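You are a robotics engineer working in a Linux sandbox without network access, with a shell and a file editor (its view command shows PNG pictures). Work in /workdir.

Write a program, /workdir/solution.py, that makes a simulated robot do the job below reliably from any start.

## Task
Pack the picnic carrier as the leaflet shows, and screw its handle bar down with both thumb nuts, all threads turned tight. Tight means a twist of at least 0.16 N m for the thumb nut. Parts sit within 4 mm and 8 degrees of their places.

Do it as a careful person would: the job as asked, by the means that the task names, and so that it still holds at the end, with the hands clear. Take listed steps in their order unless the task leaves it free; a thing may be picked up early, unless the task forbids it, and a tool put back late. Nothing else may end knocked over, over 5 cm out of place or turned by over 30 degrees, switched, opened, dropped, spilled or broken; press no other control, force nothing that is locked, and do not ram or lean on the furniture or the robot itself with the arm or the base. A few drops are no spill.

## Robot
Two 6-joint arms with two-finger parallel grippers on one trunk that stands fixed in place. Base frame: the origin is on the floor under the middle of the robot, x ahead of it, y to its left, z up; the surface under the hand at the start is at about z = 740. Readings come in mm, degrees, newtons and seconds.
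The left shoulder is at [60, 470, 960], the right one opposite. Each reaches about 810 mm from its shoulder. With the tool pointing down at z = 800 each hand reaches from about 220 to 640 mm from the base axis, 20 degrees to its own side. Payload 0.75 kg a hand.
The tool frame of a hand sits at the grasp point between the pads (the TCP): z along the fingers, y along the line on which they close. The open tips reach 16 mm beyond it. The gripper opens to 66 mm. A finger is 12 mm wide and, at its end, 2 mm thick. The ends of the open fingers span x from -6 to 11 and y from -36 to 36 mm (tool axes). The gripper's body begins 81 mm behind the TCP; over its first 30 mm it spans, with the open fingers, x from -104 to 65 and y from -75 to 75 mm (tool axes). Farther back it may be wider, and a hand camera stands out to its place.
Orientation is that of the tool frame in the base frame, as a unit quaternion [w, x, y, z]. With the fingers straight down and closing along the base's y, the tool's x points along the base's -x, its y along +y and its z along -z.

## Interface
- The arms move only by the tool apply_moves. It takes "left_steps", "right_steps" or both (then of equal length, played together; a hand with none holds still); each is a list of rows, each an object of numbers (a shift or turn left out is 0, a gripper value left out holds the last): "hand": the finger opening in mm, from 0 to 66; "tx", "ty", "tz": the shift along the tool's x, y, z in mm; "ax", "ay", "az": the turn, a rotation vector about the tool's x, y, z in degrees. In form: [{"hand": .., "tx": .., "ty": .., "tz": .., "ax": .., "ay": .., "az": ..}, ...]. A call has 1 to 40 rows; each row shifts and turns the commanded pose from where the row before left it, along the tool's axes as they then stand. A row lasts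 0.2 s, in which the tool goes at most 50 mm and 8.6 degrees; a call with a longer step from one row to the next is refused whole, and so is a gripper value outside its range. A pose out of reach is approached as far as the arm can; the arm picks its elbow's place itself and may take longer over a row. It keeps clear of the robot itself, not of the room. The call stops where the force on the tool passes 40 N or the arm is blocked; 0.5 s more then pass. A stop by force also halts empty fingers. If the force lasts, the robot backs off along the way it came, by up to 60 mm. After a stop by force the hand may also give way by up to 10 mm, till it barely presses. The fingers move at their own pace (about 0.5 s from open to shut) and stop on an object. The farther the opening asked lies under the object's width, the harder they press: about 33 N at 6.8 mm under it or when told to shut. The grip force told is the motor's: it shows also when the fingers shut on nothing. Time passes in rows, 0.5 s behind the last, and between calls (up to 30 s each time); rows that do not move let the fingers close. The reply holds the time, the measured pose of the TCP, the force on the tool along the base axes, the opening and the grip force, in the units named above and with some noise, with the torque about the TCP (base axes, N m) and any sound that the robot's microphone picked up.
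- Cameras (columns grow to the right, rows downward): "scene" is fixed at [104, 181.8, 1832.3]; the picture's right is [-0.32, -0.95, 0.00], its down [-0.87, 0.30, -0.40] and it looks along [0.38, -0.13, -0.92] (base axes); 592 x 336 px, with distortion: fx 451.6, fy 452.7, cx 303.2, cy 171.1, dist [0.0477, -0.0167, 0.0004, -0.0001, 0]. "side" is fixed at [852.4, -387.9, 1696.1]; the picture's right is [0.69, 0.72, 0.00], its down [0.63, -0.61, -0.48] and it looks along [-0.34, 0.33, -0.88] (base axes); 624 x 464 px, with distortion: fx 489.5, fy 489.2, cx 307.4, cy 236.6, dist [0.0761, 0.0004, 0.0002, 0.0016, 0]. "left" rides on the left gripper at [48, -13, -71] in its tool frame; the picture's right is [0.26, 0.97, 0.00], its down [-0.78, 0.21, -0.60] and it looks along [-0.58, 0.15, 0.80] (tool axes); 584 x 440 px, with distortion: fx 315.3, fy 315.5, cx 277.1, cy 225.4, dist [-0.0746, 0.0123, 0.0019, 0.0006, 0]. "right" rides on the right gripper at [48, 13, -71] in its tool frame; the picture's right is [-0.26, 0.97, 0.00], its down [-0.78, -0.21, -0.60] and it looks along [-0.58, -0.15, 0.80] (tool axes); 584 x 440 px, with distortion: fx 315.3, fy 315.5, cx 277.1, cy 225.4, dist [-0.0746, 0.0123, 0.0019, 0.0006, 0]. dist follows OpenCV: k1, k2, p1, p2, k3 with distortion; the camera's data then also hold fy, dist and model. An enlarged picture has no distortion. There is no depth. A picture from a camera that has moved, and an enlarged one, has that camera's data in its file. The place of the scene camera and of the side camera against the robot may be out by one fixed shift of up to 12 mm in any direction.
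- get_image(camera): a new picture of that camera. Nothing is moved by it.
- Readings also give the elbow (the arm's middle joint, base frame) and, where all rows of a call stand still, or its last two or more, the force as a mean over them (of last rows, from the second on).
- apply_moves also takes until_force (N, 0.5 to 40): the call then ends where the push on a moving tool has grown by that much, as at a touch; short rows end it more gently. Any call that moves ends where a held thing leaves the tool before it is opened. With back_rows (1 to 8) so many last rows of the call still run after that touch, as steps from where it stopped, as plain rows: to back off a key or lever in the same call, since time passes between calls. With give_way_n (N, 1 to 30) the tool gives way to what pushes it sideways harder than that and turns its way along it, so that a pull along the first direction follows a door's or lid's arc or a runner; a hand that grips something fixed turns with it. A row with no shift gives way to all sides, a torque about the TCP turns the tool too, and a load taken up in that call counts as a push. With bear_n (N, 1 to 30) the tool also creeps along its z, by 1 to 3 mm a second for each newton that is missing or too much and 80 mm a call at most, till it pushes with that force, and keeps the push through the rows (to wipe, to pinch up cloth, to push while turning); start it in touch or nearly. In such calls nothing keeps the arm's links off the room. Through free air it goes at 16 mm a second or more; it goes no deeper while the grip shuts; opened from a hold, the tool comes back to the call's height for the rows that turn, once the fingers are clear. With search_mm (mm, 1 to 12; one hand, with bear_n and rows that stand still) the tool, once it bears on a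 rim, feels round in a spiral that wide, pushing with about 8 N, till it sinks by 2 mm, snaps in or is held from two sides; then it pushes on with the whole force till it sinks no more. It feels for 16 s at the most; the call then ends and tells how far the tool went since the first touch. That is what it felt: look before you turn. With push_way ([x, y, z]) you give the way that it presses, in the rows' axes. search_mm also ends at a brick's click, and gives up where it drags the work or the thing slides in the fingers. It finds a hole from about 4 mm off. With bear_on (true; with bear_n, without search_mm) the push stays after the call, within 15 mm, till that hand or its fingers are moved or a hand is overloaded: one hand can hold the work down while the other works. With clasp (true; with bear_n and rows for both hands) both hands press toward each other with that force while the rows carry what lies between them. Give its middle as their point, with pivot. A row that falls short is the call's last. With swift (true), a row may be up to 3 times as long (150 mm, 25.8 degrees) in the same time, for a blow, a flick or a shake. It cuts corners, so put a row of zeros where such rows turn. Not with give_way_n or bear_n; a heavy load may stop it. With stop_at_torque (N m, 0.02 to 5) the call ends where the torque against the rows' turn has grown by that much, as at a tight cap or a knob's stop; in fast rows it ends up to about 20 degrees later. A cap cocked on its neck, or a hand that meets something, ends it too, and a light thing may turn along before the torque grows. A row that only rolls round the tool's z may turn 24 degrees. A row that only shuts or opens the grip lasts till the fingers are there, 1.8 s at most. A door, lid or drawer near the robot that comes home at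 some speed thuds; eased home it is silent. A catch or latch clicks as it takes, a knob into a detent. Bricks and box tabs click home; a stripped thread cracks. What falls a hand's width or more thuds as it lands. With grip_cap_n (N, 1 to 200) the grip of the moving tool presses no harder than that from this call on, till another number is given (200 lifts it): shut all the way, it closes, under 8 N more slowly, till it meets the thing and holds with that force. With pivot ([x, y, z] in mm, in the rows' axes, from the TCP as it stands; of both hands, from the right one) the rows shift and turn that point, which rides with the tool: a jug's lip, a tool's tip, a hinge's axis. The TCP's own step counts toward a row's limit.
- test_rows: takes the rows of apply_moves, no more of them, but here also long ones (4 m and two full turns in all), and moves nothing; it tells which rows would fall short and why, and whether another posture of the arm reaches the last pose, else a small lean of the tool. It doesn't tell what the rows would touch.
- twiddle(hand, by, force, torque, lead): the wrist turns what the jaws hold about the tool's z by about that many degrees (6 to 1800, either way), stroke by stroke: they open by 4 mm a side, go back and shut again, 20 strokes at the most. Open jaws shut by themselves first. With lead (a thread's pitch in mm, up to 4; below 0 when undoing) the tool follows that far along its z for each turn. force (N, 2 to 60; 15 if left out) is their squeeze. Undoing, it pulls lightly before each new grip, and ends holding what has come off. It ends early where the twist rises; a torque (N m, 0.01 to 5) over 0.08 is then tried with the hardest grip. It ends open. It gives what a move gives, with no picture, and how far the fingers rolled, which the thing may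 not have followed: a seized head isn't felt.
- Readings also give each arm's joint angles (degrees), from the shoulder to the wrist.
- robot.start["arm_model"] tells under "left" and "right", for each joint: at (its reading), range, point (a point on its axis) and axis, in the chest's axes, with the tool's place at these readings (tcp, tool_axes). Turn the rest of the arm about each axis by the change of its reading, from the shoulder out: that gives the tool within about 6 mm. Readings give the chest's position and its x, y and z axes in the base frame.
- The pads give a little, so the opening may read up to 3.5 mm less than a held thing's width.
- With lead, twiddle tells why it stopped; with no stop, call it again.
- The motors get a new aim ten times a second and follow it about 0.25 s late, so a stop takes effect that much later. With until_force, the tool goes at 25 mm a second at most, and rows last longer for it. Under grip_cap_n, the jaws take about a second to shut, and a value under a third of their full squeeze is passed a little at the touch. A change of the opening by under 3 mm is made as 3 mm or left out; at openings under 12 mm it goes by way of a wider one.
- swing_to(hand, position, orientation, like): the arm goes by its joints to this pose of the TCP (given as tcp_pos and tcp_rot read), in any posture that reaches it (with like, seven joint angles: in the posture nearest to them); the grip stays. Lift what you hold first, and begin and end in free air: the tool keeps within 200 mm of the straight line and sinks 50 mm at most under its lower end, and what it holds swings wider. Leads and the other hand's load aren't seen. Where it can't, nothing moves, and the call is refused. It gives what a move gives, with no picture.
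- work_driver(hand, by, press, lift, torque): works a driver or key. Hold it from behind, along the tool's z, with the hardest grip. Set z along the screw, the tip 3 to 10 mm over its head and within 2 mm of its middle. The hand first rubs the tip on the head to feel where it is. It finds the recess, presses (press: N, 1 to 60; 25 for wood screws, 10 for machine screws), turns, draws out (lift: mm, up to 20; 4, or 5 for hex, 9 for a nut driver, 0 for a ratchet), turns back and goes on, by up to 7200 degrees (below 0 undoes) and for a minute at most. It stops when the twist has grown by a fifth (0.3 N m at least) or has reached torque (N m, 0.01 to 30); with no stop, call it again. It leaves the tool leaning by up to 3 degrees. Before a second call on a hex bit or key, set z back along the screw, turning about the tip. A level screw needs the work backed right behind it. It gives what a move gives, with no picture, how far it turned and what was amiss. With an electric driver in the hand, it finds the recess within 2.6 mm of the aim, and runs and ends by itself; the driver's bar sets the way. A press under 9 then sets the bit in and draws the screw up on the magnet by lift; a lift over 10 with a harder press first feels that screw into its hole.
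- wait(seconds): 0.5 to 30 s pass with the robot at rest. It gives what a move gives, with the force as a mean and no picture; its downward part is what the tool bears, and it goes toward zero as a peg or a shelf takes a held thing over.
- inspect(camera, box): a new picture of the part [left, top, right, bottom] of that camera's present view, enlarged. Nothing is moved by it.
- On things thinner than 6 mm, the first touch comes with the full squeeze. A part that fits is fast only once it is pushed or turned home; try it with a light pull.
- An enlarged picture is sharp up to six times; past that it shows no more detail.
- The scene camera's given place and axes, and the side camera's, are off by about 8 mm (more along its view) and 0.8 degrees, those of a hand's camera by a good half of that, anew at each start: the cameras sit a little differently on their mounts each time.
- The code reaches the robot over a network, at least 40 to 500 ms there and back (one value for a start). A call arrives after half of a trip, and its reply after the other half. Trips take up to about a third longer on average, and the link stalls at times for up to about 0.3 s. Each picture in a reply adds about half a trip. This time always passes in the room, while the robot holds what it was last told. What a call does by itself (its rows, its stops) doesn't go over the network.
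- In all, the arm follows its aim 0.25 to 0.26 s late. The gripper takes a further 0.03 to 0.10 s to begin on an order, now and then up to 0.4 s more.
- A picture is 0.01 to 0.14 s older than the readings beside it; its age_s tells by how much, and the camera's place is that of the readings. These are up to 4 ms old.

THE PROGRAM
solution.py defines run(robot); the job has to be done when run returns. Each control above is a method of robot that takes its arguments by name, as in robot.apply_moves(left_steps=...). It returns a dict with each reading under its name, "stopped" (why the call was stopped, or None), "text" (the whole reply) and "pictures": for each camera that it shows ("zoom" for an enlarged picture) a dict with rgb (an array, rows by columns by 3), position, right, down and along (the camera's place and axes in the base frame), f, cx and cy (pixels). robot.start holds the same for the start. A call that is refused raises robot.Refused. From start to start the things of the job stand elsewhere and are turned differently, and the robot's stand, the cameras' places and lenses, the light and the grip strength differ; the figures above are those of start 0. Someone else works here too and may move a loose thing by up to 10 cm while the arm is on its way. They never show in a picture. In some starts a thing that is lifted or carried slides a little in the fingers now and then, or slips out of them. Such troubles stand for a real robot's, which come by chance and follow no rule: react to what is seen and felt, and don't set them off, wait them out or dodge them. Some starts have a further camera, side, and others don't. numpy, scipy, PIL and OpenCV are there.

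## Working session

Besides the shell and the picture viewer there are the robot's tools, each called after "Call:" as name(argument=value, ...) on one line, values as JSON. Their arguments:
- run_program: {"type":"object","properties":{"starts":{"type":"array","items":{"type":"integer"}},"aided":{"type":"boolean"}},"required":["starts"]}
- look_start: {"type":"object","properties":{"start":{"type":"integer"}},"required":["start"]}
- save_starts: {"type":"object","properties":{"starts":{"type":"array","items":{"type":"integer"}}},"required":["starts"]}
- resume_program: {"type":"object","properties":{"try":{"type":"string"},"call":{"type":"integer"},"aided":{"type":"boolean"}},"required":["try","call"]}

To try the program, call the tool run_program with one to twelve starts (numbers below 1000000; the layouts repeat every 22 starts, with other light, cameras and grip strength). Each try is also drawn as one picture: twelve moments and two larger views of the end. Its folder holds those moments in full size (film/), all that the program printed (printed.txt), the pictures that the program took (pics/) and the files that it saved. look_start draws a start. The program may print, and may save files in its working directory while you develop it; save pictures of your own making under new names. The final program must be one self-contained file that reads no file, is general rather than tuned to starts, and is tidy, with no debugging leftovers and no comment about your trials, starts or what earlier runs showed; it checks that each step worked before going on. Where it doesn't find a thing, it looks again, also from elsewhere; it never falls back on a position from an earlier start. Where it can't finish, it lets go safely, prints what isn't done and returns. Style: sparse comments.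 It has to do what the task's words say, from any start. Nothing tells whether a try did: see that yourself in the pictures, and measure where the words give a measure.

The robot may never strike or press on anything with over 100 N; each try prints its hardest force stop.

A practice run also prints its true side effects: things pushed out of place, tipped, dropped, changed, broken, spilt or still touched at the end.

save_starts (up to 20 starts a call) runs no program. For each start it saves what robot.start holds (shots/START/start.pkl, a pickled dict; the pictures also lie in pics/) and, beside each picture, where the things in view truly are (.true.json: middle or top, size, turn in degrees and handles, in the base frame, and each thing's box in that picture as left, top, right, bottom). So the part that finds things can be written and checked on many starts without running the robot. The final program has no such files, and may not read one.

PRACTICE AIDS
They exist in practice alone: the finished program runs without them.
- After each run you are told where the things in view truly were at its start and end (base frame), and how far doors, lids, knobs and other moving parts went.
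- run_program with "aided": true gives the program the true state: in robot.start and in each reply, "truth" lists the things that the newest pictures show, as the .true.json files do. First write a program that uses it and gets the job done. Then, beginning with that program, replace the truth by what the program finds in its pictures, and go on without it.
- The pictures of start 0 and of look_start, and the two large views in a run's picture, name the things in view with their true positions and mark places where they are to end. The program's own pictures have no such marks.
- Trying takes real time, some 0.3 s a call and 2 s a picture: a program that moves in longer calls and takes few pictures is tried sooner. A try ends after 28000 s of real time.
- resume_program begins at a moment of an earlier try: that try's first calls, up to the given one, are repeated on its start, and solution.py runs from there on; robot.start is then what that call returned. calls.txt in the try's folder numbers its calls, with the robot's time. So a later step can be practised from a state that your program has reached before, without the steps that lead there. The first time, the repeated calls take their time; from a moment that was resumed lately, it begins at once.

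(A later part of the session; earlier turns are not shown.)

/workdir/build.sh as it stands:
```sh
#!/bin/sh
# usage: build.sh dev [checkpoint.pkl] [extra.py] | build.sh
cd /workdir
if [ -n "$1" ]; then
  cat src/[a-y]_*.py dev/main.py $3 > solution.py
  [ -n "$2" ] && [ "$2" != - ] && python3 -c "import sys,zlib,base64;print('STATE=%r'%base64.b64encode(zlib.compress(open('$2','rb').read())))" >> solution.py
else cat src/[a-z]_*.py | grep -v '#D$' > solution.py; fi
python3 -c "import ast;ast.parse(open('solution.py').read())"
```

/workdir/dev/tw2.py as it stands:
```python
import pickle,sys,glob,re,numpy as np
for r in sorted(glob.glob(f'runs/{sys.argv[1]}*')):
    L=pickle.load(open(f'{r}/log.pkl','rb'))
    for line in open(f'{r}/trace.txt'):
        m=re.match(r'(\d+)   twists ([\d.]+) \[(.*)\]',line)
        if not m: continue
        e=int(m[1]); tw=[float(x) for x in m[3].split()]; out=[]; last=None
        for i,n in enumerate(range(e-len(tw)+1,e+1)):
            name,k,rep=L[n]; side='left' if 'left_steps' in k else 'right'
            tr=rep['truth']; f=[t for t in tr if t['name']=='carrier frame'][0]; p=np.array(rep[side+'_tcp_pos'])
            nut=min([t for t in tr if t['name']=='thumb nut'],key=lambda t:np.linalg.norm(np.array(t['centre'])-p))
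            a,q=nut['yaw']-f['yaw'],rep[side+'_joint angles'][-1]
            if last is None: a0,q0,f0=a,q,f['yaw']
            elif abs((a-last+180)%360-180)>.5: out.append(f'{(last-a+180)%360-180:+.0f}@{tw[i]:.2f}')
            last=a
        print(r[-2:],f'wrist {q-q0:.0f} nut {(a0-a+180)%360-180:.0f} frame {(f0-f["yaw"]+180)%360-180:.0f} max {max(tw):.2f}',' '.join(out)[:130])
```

```bash
cd /workdir; python3 dev/tw2.py 063 | cut -c1-120; grep -hE "pulled" runs/063_start*/trace.txt; ./build.sh; rm -rf src_064; cp -r src src_064; cp solution.py final_064.py; wc solution.py; awk 'length>130' solution.py; grep -nE "trace|checkpoint|#D|truth|open\(|pickle" solution.py; python3 -m pyflakes solution.py 2>&1 | head; sed -n 1,420p solution.py
```

```text
38 wrist 7 nut 0 frame 0 max 0.33 
38 wrist -24 nut 2 frame 0 max 0.31 +1@0.19 +1@0.25
56 wrist 6 nut 1 frame 0 max 0.33 +1@0.21
56 wrist 3 nut 1 frame 0 max 0.30 +1@0.30
61 wrist -16 nut 1 frame 0 max 0.29 +1@0.17
61 wrist 5 nut 1 frame 0 max 0.38 +1@0.32
73 wrist 15 nut 7 frame 0 max 0.27 +1@-0.01 +1@0.15 +1@0.18 +1@0.20 +1@0.25 +1@0.25 +1@0.27
73 wrist 3 nut 1 frame 0 max 0.28 +1@0.27
74 wrist 35 nut 19 frame 0 max 0.29 +1@0.14 +1@0.19 +1@0.14 +1@0.14 +1@0.14 +1@0.16 +1@0.19 +1@0.22 +1@0.22 +1@0.18 +1@0
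74 wrist -23 nut 1 frame 0 max 0.31 +1@0.22
75 wrist -19 nut 3 frame 0 max 0.33 +1@0.24 +1@0.13 +1@0.33
75 wrist 8 nut 8 frame 0 max 0.29 +2@0.13 +1@0.19 +1@0.21 +1@0.20 +1@0.21 +1@0.26 +1@0.29
76 wrist 21 nut 1 frame 0 max 0.33 +1@0.16
76 wrist -8 nut 1 frame 0 max 0.29 +1@0.21
77 wrist -11 nut 3 frame 0 max 0.25 +1@0.16 +1@0.25 +1@0.25
77 wrist 33 nut 10 frame 0 max 0.32 +2@0.11 +1@0.15 +1@0.21 +1@0.21 +1@0.20 +1@0.19 +1@0.18 +1@0.13 +1@0.32
78 wrist 31 nut 27 frame 0 max 0.28 +2@0.07 +2@0.10 +1@0.07 +3@0.19 +1@0.11 +1@0.11 +1@0.10 +1@0.14 +1@0.15 +1@0.12 +1@0
78 wrist -3 nut 1 frame 0 max 0.33 +1@0.32
79 wrist -19 nut 2 frame 0 max 0.30 +1@0.24 +1@0.28
79 wrist 18 nut 2 frame 0 max 0.31 +1@0.15 +1@0.31
80 wrist 14 nut 0 frame 0 max 0.33 
80 wrist 6 nut 1 frame 0 max 0.33 +1@0.33
81 wrist -27 nut 2 frame 0 max 0.30 +1@0.18 +1@0.20
81 wrist 30 nut 4 frame 0 max 0.30 +1@0.13 +1@0.14 +1@0.19 +1@0.30
1036   pulled [-0.16 -0.11  7.08]
1053   pulled [ 1.26 -0.59  7.96]
728   pulled [ 0.53 -0.03  9.34]
724   pulled [-0.76  0.   11.  ]
733   pulled [-0.4   0.77  8.5 ]
  2308  15158 118024 solution.py
python3.13: No module named pyflakes
"""Pack the picnic carrier and screw its handle bar down.

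The things are found by fitting their shapes to the pictures, and the arms are calibrated on the carrier's frame.
The frame is set where both hands reach it. Each part is measured in the fingers, lowered into its seat and looked at.
After a mishap the hands are emptied, whatever is lost is found and stood up, and the step begins again.
"""
import collections
import contextlib
import copy
import functools
import itertools

import cv2
import numpy as np
from scipy.linalg import block_diag
from scipy.ndimage import gaussian_filter1d, maximum_filter
from scipy.spatial import ConvexHull, cKDTree
from scipy.spatial.transform import Rotation

X, Y, Z = np.eye(3)
norm = np.linalg.norm


def turn(v):
    return Rotation.from_rotvec(np.radians(v)).as_matrix()


def turn_of(R):
    return np.degrees(Rotation.from_matrix(R).as_rotvec())


def pose(p=(0, 0, 0), R=None):
    T = np.eye(4)
    T[:3, 3] = p
    if R is not None:
        T[:3, :3] = R
    return T


def level(p, yaw=0.0):
    return pose(p, turn(Z * yaw))


def inv(T):
    return pose(-T[:3, :3].T @ T[:3, 3], T[:3, :3].T)


def put(T, P):
    return np.asarray(P, float) @ T[:3, :3].T + T[:3, 3]


def shifted(T, d):
    return pose(T[:3, 3] + d, T[:3, :3])


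def nudged(T, x):
    """T shifted by x[:3] and turned about its own origin by x[3:], in the parent's axes."""
    return pose(T[:3, 3] + x[:3], turn(x[3:]) @ T[:3, :3])


def offset(A, B):
    """The nudge that takes B to A."""
    return np.concatenate([A[..., :3, 3] - B[:3, 3], turn_of(A[..., :3, :3] @ B[:3, :3].T)], -1)


def yaw_of(T):
    return np.degrees(np.arctan2(T[1, 0] - T[0, 1], T[0, 0] + T[1, 1]))


def tilt_of(T):
    return np.degrees(np.arccos(np.clip(T[2, 2], -1, 1)))


def wrap(a, period=360.0):
    return (a + period / 2) % period - period / 2


def unit(v):
    return v / (norm(v, axis=-1, keepdims=True) + 1e-12)


class Block:
    """A convex solid."""

    def __init__(self, corners):
        self.corners = np.array(corners, float)
        hull = ConvexHull(self.corners)
        eq = hull.equations
        self.planes = eq[np.unique(eq.round(4), axis=0, return_index=True)[1]]
        self.sides = []
        for f, others in enumerate(hull.neighbors):
            for g in others:
                if g > f and eq[f, :3] @ eq[g, :3] < 0.9999:
                    i, j = sorted(set(hull.simplices[f]) & set(hull.simplices[g]))
                    self.sides.append((i, j, eq[f, :3], eq[g, :3]))
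        self.sides.sort(key=lambda side: side[:2])

    def edges(self, eye, step):
        for i, j, m, n in self.sides:
            a, b = self.corners[i], self.corners[j]
            facing = (m @ (eye - a) > 0, n @ (eye - a) > 0)
            if any(facing):
                count = max(1, int(norm(b - a) / step))
                s = (np.arange(count)[:, None] + 0.5) / count
                yield a + s * (b - a), np.tile(unit(b - a), (count, 1)), not all(facing)

    def span(self, P, D, margin):
        """Where the rays (P, D) enter and leave this solid grown by margin."""
        height = P @ self.planes[:, :3].T + self.planes[:, 3] - margin
        rate = D @ self.planes[:, :3].T
        t = -height / np.where(np.abs(rate) < 1e-9, 1e-9, rate)
        return np.where(rate <= -1e-9, t, 0).max(1).clip(0), np.where(rate > -1e-9, t, np.inf).min(1)

    def hit(self, P, D, margin):
        enter, leave = self.span(P, D, margin)
        return np.where(enter < leave, enter, np.inf)


def box(x0, x1, y0, y1, z0, z1):
    return Block(list(itertools.product((x0, x1), (y0, y1), (z0, z1))))


class Lathe:
    """A surface of revolution: a profile of (radius, height), run with the solid to its left."""

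    def __init__(self, profile, at=None):
        self.profile = np.array(profile, float)
        self.at = np.eye(4) if at is None else at
        self.back = inv(self.at)
        run = unit(np.diff(self.profile, axis=0))
        self.normals = np.c_[run[:, 1], -run[:, 0]]
        self.corners = put(self.at, [(r * np.cos(a), r * np.sin(a), z) for r, z in self.profile
                                     for a in np.arange(16) * np.pi / 8])

    def edges(self, eye, step):
        e, R = put(self.back, eye), self.at[:3, :3]
        reach, bearing = np.hypot(e[0], e[1]), np.arctan2(e[1], e[0])
        for k, (r, z) in enumerate(self.profile):
            pair = self.normals[[k - 1, k % len(self.normals)]]
            if r < 0.1 or k == len(self.normals):
                continue
            count = max(10, int(2 * np.pi * r / step))
            a = bearing + (np.arange(count) + 0.5) * 2 * np.pi / count
            facing = pair[:, :1] * (reach * np.cos(a - bearing) - r) + pair[:, 1:] * (e[2] - z) > 0
            P = np.c_[r * np.cos(a), r * np.sin(a), np.full(count, z)]
            T = np.c_[-np.sin(a), np.cos(a), np.zeros(count)]
            rim = facing[0] != facing[1]
            yield put(self.at, P[rim]), T[rim] @ R.T, True
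            if pair[0] @ pair[1] < 0.85:
                yield put(self.at, P[facing.all(0)]), T[facing.all(0)] @ R.T, False
        for (r0, z0), (r1, z1), (nr, nz) in zip(self.profile, self.profile[1:], self.normals):
            c = (nr * r0 - nz * (e[2] - z0)) / (nr * reach + 1e-12)
            if nr < 0.05 or abs(c) >= 1:
                continue
            count = max(1, int(np.hypot(r1 - r0, z1 - z0) / step))
            s = (np.arange(count)[:, None] + 0.5) / count
            for a in (bearing + np.arccos(c), bearing - np.arccos(c)):
                p = put(self.at, [r0 * np.cos(a), r0 * np.sin(a), z0])
                q = put(self.at, [r1 * np.cos(a), r1 * np.sin(a), z1])
                yield p + s * (q - p), np.tile(unit(q - p), (count, 1)), True

    def hit(self, P, D, margin):
        P, D = put(self.back, P), D @ self.at[:3, :3]
        nz = self.normals[:, 1]
        (r0, z0), (r1, z1) = ((e + margin * self.normals).T for e in (self.profile[:-1], self.profile[1:]))
        z1 = np.where(np.abs(z1 - z0) < 1e-3, z0 - 1e-3 * nz, z1)
        slope = (r1 - r0) / (z1 - z0)
        u, v = r0 + slope * (P[:, 2:] - z0), slope * D[:, 2:]
        a = (D[:, :2] ** 2).sum(1, keepdims=True) - v * v
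        b = (P[:, :2] * D[:, :2]).sum(1, keepdims=True) - u * v
        c = (P[:, :2] ** 2).sum(1, keepdims=True) - u * u
        root = np.sqrt(np.maximum(b * b - a * c, 0))
        best = np.full(len(P), np.inf)
        for t in ((-b + root) / (a + 1e-12), (-b - root) / (a + 1e-12)):
            z = P[:, 2:] + t * D[:, 2:]
            good = (root > 0) & (t > 0) & ((z - z0) * (z - z1) <= 0)
            best = np.minimum(best, np.where(good, t, np.inf).min(1))
        return best


TABLE = 740.0
DESK = np.array([[200.0, -640.0], [800.0, 700.0]])
ON_TABLE, ADRIFT = np.array([15, 15, 0.6, 0.15, 0.15, 8]), np.array([15, 15, 15, 10, 10, 10])
SQUARE, POST, POST_TOP, STUD_TOP, BASE = -47.15, 119.3, 172.4, 192.0, 12.0


class Shape:
    """Solids that move as one. Glossy sides mirror what they stand on, so edges at the heights in `mute` are not used."""

    def __init__(self, solids, mute=(), period=0, contrast=8):
        self.solids, self.mute, self.period, self.contrast = solids, mute, period, contrast
        self.corners = np.vstack([solid.corners for solid in solids])

    def edges(self, eye, step):
        out = []
        for k, solid in enumerate(self.solids):
            for P, D, rim in solid.edges(eye, step):
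                out.append(np.c_[P, D, np.full(len(P), rim), np.full(len(P), k)])
        out = np.vstack(out)
        for k, z in self.mute:
            out = out[~(np.isin(out[:, 7], k) & (np.abs(out[:, 2] - z) < 0.1))]
        return out[:, :3], out[:, 3:6], out[:, 6] > 0

    def hit(self, P, D, margin):
        return np.min([solid.hit(P, D, margin) for solid in self.solids], 0)


class Group:
    """Several shapes, each at its pose."""

    def __init__(self, members):
        self.members, self.contrast = members, members[0][0].contrast

    def edges(self, eye, step):
        found = [(T, *shape.edges(put(inv(T), eye), step)) for shape, T in self.members]
        return (np.vstack([put(T, P) for T, P, _, _ in found]), np.vstack([D @ T[:3, :3].T for T, _, D, _ in found]),
                np.concatenate([rim for *_, rim in found]))

    def hit(self, P, D, margin):
        return np.min([shape.hit(put(inv(T), P), D @ T[:3, :3], margin) for shape, T in self.members], 0)


def walls(x, outer, inner, z0, z1):
    return [box(x - outer, x + outer, inner, outer, z0, z1), box(x - outer, x + outer, -outer, -inner, z0, z1),
            box(x - outer, x - inner, -inner, inner, z0, z1), box(x + inner, x + outer, -inner, inner, z0, z1)]


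def ring(x, y, inner, outer, z0, z1):
    return Lathe([(inner, z0), (outer, z0), (outer, z1), (inner, z1), (inner, z0)], pose((x, y, 0)))


def frame_shape():
    solids = [box(-127, 127, -68, 68, 0, BASE)] + walls(SQUARE, 55.25, 50, BASE, 18.2)
    solids += [ring(47, y, 22.9, 27.25, BASE, 29.3) for y in (33.06, -33.06)] + [ring(91, 0, 14.65, 18.4, BASE, 29.3)]
    for x in (POST, -POST):
        stud = [(0, POST_TOP), (2.9, POST_TOP), (2.9, STUD_TOP - 0.8), (2.1, STUD_TOP), (0, STUD_TOP)]
        solids += [box(x - 5.4, x + 5.4, -17.7, 17.7, BASE, POST_TOP), Lathe(stud, pose((x, 0, 0)))]
    return Shape(solids, [(0, 0), (range(1, 12), BASE), ((9, 11), POST_TOP)], 360)


def bar_shape():
    solids = [box(-131.15, 131.15, -17.8, 17.8, 0, 10.5), Lathe([(5.4, -40), (5.4, 40)], pose((0, 0, 43.3), turn(Y * 90)))]
    for side in (1, -1):
        solids += [ring(side * POST, 0, 3.6, 3.7, 10.5, 10.52),
                   Lathe([(0, 10.5), (7.8, 10.5), (7.8, 13.6), (5.4, 13.6), (5.4, 33)], pose((side * 50.15, 0, 0)))]
    return Shape(solids, [((3, 5), 10.5)], 180)


@functools.lru_cache(None)
def finger_shape(gap):
    rows = [(16, -1.7, 8.3, -0.1, 1.7), (-29, -17.6, 17.3, 4.4, 21.8), (-43, -23, 25, 5.5, 25), (-56, -29, 28, 6, 26),
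            (-66, -24, 24, 6, 26)]
    return Shape([Block([(x, side * (gap / 2 + y), z) for z, x0, x1, y0, y1 in part for x in (x0, x1) for y in (y0, y1)])
                  for part in (rows[:2], rows[1:]) for side in (1, -1)])


class Tips(Shape):
    """The outline of the fingers' ends."""

    def __init__(self, gap):
        super().__init__(finger_shape(gap).solids[:2])

    def edges(self, eye, step):
        P, D, rim = super().edges(eye, step)
        keep = rim & (P[:, 2] > -12)
        return P[keep], D[keep], rim[keep]


SHAPES = {
    'frame': frame_shape(),
    'tier': Shape(walls(0, 54.93, 50.17, 4.6, 46) + [box(-50.17, 50.17, -50.17, 50.17, 4.6, 8.2)], period=90),
    'divider': Shape([box(-48.86, 48.86, -1.94, 1.94, 0, 31), box(-1.94, 1.94, -48.86, 48.86, 0, 31)], [((0, 1), 0)], 90),
    'lid': Shape([box(-54.9, 54.9, -54.9, 54.9, 4, 10), Lathe([(0, 10), (10.7, 10), (12.07, 26.7), (10.6, 29), (0, 29)])],
                 [(1, 10)], 90),
    'shaker': Shape([Lathe([(0, 0), (14.06, 0), (14.06, 69.7), (12.6, 71.5), (0, 71.5)]),
                     Lathe([(0, 71.5), (3.7, 71.5), (4.9, 80), (0, 80)])], contrast=5),
    'flask': Shape([Lathe([(0, 0), (20.5, 0), (22, 2), (22, 74.6), (19.07, 85.5), (12.4, 94.3), (12.4, 106), (0, 106)]),
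                    Lathe([(0, 106), (12.75, 106), (12.75, 112.6), (10.6, 116), (0, 116)])]),
    'cup': Shape([Lathe([(0, 20), (14, 20), (18.5, 0), (21.54, 0), (19.05, 19.8), (16, 25), (12, 26), (12, 29), (0, 29)])]),
    'bar': bar_shape(),
    'nut': Shape([Lathe([(0, 9), (3, 9), (3, 0), (9.5, 0), (9.5, 2.6), (13.5, 5.4), (13.5, 14.9), (12.5, 16), (0, 16)])]),
    'leaflet': Shape([Block([(y + d, x, z) for x in (-210, 210) for y, z in ((-96.5, 0), (56.5, 265)) for d in (0, 1)])],
                     period=360),
}


# How a part may lie when it has fallen over: its turn from upright, and its turn about its own axis.
FALLEN = {'flask': [(90, 0)], 'shaker': [(90, 0)], 'cup': [(97.2, 0), (180, 0)], 'nut': [(90, 0), (180, 0)],
          'bar': [(111, 90)], 'tier': [(90, 0)], 'divider': [(90, 45)], 'lid': [(180, 0)]}


def touching(kind, R):
    return pose(-Z * (SHAPES[kind].corners @ R[2]).min(), R)


def stances(kind):
    """The poses in which a thing may rest on the plane z = 0, upright first."""
    return [np.eye(4)] + [touching(kind, turn(Y * tilt) @ turn(Z * spun)) for tilt, spun in FALLEN.get(kind, ())]


def resting(kind, T):
    """The pose at rest on the table that is nearest to T."""
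    S = min(stances(kind), key=lambda S: abs(tilt_of(S) - tilt_of(T)))
    yaw = np.degrees(np.arctan2(T[1, 2], T[0, 2])) if abs(S[2, 2]) < 0.5 else yaw_of(T @ inv(S))
    return level((*T[:2, 3], TABLE), yaw) @ S


def aground(kind, T):
    rest = resting(kind, T)
    return T[2, 3] < rest[2, 3] + 3 and norm(T[:3, 2] - rest[:3, 2]) < 0.09


def circle(r, z, count, x=0.0, y=0.0):
    return [(x + r * np.cos(a), y + r * np.sin(a), z) for a in np.arange(count) * 2 * np.pi / count]


def square(half, z, x=0.0):
    return [(x + a, b, z) for t in (-0.55 * half, 0.55 * half) for a, b in ((half, t), (-half, t), (t, half), (t, -half))]


# Log brightness, red over green and blue over green, against the table's wood, and how much each varies; also in glare.
WOOD = np.array([5.0, 0.16, -0.3])
COLOURS = {
    'red': [((-0.75, 0.78, 0.03), (0.4, 0.32, 0.17)), ((-0.3, 0.3, 0.2), (0.3, 0.15, 0.12)),
            ((-1.7, 0.9, -0.1), (0.4, 0.3, 0.1))],
    'black': [((-1.25, -0.04, 0.16), (0.45, 0.13, 0.16)), ((-0.5, -0.12, 0.27), (0.35, 0.08, 0.09)),
              ((-0.3, -0.24, 0.48), (0.25, 0.07, 0.1))],
    'green': [((-0.35, -0.42, -0.26), (0.5, 0.15, 0.3))], 'pink': [((-0.05, 0.27, 0.33), (0.45, 0.17, 0.11))],
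    'white': [((0.35, -0.13, 0.22), (0.35, 0.08, 0.1))], 'gold': [((-0.85, 0.15, -0.9), (0.4, 0.1, 0.33))],
    'grey': [((-0.43, 0, 0.02), (0.22, 0.07, 0.1)), ((-0.28, -0.11, 0.2), (0.28, 0.06, 0.09))],
    'cork': [((-0.12, 0.06, -0.12), (0.22, 0.05, 0.07))],
    'straw': [((-0.2, 0.03, -0.13), (0.28, 0.06, 0.09))], 'paper': [((0.15, -0.08, 0.17), (0.35, 0.08, 0.1))],
}

MARKS = {
    'frame': {'red': square(52.6, 18.2, SQUARE) + circle(25, 29.3, 4, 47, 33) + circle(25, 29.3, 4, 47, -33),
              'black': circle(30, BASE, 4, SQUARE) + [(x, y, BASE) for x in (-115, -50, 15, 105) for y in (-62, 62)]},
    'divider': {'red': circle(15, 31, 4) + circle(30, 31, 4) + circle(44, 31, 4)},
    'lid': {'black': circle(24, 10, 6) + square(49, 10), 'red': circle(5, 29, 3)},
    'upturned lid': {'black': circle(6, 0, 12) + square(45, 0)},
    'shaker': {'red': circle(1.5, 78, 3), 'straw': circle(8, 40, 4) + circle(9, 66, 4)},
    'flask': {'grey': circle(14, 30, 4) + circle(16, 68, 4), 'cork': circle(6, 113, 3)},
    'cup': {'red': circle(7, 26, 3) + circle(15.5, 18, 6)},
    'bar': {'black': [(x, y, 10.5) for x in (-110, -75, 75, 110) for y in (-10, 10)], 'gold': [(x, 0, 47) for x in (-30, 0, 30)]},
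    'nut': {'gold': circle(8, 13, 5)},
    'leaflet': {'paper': [(-97 + 153 * s, x, 265 * s) for s in (0.03, 0.3, 0.6, 0.85) for x in (-203, -105, 105, 203)]},
    **{colour + ' tier': {colour: square(52.5, 46) + square(35, 8.2)} for colour in ('green', 'white', 'pink')},
}

# The leaflet's steps: the parts and their seats in the frame's axes.
STEPS = [('green tier', [(SQUARE, 0, 14.7)]), ('divider', [(SQUARE, 0, 23.0)]), ('white tier', [(SQUARE, 0, 57.0)]),
         ('pink tier', [(SQUARE, 0, 99.1)]), ('lid', [(SQUARE, 0, 141.2)]), ('shaker', [(91, 0, 14.0)]),
         ('flask', [(47, 33.06, 14.0), (47, -33.06, 14.0)]), ('cup', [(47, 33.06, 110.0), (47, -33.06, 110.0)]),
         ('bar', [(0, 0, POST_TOP)]), ('nut', [(POST, 0, POST_TOP + 10.5), (-POST, 0, POST_TOP + 10.5)])]

# How far above its seat a part enters and is let go, how far it is first tried, and its wiggle at the first and at later tries.
Fitting = collections.namedtuple('Fitting', 'depth early probe sways twist')
FITS = {'tier': Fitting(4.2, 0, 6, (0.8, 1.2), 0.8), 'divider': Fitting(38, 0, 6, (0.5, 0.8), 0),
        'lid': Fitting(4, 0, 6, (0.8, 1.2), 0.8), 'shaker': Fitting(15.3, 7, 6, (1, 1.5), 0),
        'flask': Fitting(15.3, 0, 6, (0.8, 1.2), 0), 'cup': Fitting(19, 0, 12, (0, 0), 0),
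        'bar': Fitting(19.6, 0, 10, (0, 2.5), 1.3), 'nut': Fitting(9.1, 4, 0, (0, 0), 0)}
SHALLOW = ('tier', 'lid')
RELEASE, REGRIP = 9, 5


class View:
    """A picture, its lens, its camera's pose T and the bodies (shape, pose, margin) known to stand in it."""

    def __init__(self, picture, T=None, bodies=()):
        u, _, v = np.linalg.svd(np.c_[picture['right'], picture['down'], picture['along']])
        self.told = pose(picture['position'], u @ v)
        self.T, self.bodies = self.told if T is None else T, list(bodies)
        self.rgb = picture['rgb'].astype(np.float32)
        self.size = np.array(self.rgb.shape[1::-1])
        self.f = np.array([picture['f'], picture.get('fy', picture['f'])])
        self.middle, self.lens = np.array([picture['cx'], picture['cy']]), picture.get('dist', np.zeros(5))

    def pixels(self, P):
        Q = put(inv(self.T), P)
        x, y = (np.where(Q[..., 2] > 10, Q[..., k] / np.maximum(Q[..., 2], 10), 9) for k in (0, 1))
        k1, k2, p1, p2 = self.lens[:4]
        r = np.minimum(x * x + y * y, 2.5)
        k = 1 + k1 * r + k2 * r * r
        bent = np.stack([x * k + 2 * p1 * x * y + p2 * (r + 2 * x * x), y * k + p1 * (r + 2 * y * y) + 2 * p2 * x * y], -1)
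        return self.middle + self.f * bent

    def inside(self, uv, border=3):
        return ((uv > border) & (uv < self.size - 1 - border)).all(-1)

    def box_round(self, P):
        """A part of the picture, in its own proportions, that holds the points."""
        uv = self.pixels(P)
        size = self.size * np.clip((np.ptp(uv, axis=0) / self.size).max(), 1 / 6, 1)
        corner = np.clip((uv.min(0) + uv.max(0) - size) / 2, 0, self.size - size)
        return np.r_[corner, corner + size]

    def colours(self, uv):
        uv = np.float32(uv)
        return cv2.remap(self.rgb, uv[..., 0], uv[..., 1], cv2.INTER_LINEAR, borderMode=cv2.BORDER_REPLICATE)

    def unhidden(self, P, bodies):
        eye, clear = self.T[:3, 3], np.ones(len(P), bool)
        D, far = unit(eye - P), norm(eye - P, axis=1)
        for shape, T, margin in bodies:
            if clear.any():
                clear[clear] = shape.hit(put(inv(T), (P + 0.3 * D)[clear]), D[clear] @ T[:3, :3], margin) > far[clear]
        return clear

    def outline(self, shape, T, spacing=4.0):
        """Points and directions, in the shape's axes, of the edges that would show, spread evenly over the picture."""
        eye = put(inv(T), self.T[:3, 3])
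        P, D, rim = shape.edges(eye, max(0.8, spacing * norm(eye) / self.f[0]))
        uv = self.pixels(put(T, P))
        keep = np.flatnonzero(self.inside(uv))
        keep = keep[self.unhidden(put(T, P[keep]), [(shape, T, -0.15)] + self.bodies)]
        keep = keep[np.unique(uv[keep] // (0.6 * spacing) @ [1, 1e4], return_index=True)[1]]
        return P[keep], D[keep], rim[keep]

    def across(self, T, P, D):
        uv = self.pixels(put(T, P))
```

```bash
cd /workdir; python3 /tmp/ns.py 2>&1 | grep -E "063_|062_" | sed 's/np.float64//g' | cut -c1-200; cmp solution.py final_064.py && echo same
```

```text
10.39 063_start156 1052 5.1 0.12  1.26 -0.59  7.96 ((1.5), 941.0) ((5.2), 940.0) None ((((6.4), 948.0), [391.0, -109.0, 836.0]), [391.0, -109.0, 836.0])
10.37 063_start156 1035 2.4 0.10 -0.16 -0.11  7.08 ((1.8), 941.0) ((2.5), 940.0) None ((((3.2), 947.0), [391.0, -109.0, 836.0]), [391.0, -109.0, 836.0])
9.66 063_start180 727 2.9 0.05  0.53 -0.03  9.34 ((1.2), 941.0) ((4.0), 940.0) None ((((4.0), 949.0), [359.0, -44.0, 836.0]), [359.0, -44.0, 836.0])
9.55 062_start167 823 5.8 0.09  1.08 -1.3  11.94 ((2.3), 942.0) ((5.5), 940.0) None ((((7.7), 952.0), [398.0, 26.0, 836.0]), [398.0, 26.0, 836.0])
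9.02 063_start181 723 1.8 0.16 -0.76  0.   11.   ((2.8), 941.0) ((2.1), 940.0) None ((((1.0), 951.0), [361.0, -1.0, 836.0]), [361.0, -1.0, 836.0])
8.73 063_start181 732 3.3 0.17 -0.4   0.77  8.5  ((3.0), 941.0) ((4.0), 940.0) None ((((3.1), 948.0), [361.0, -1.0, 836.0]), [361.0, -1.0, 836.0])
7.15 063_start181 876 1.2 0.17 None ((0.8), 940.0) ((0.8), 936.0) ['-0.51', '-0.27', '6.06'] None
6.95 063_start176 626 0.2 0.12 None ((1.0), 940.0) ((0.0), 936.0) ['-0.1', '-0.18', '6.62'] None
same
```

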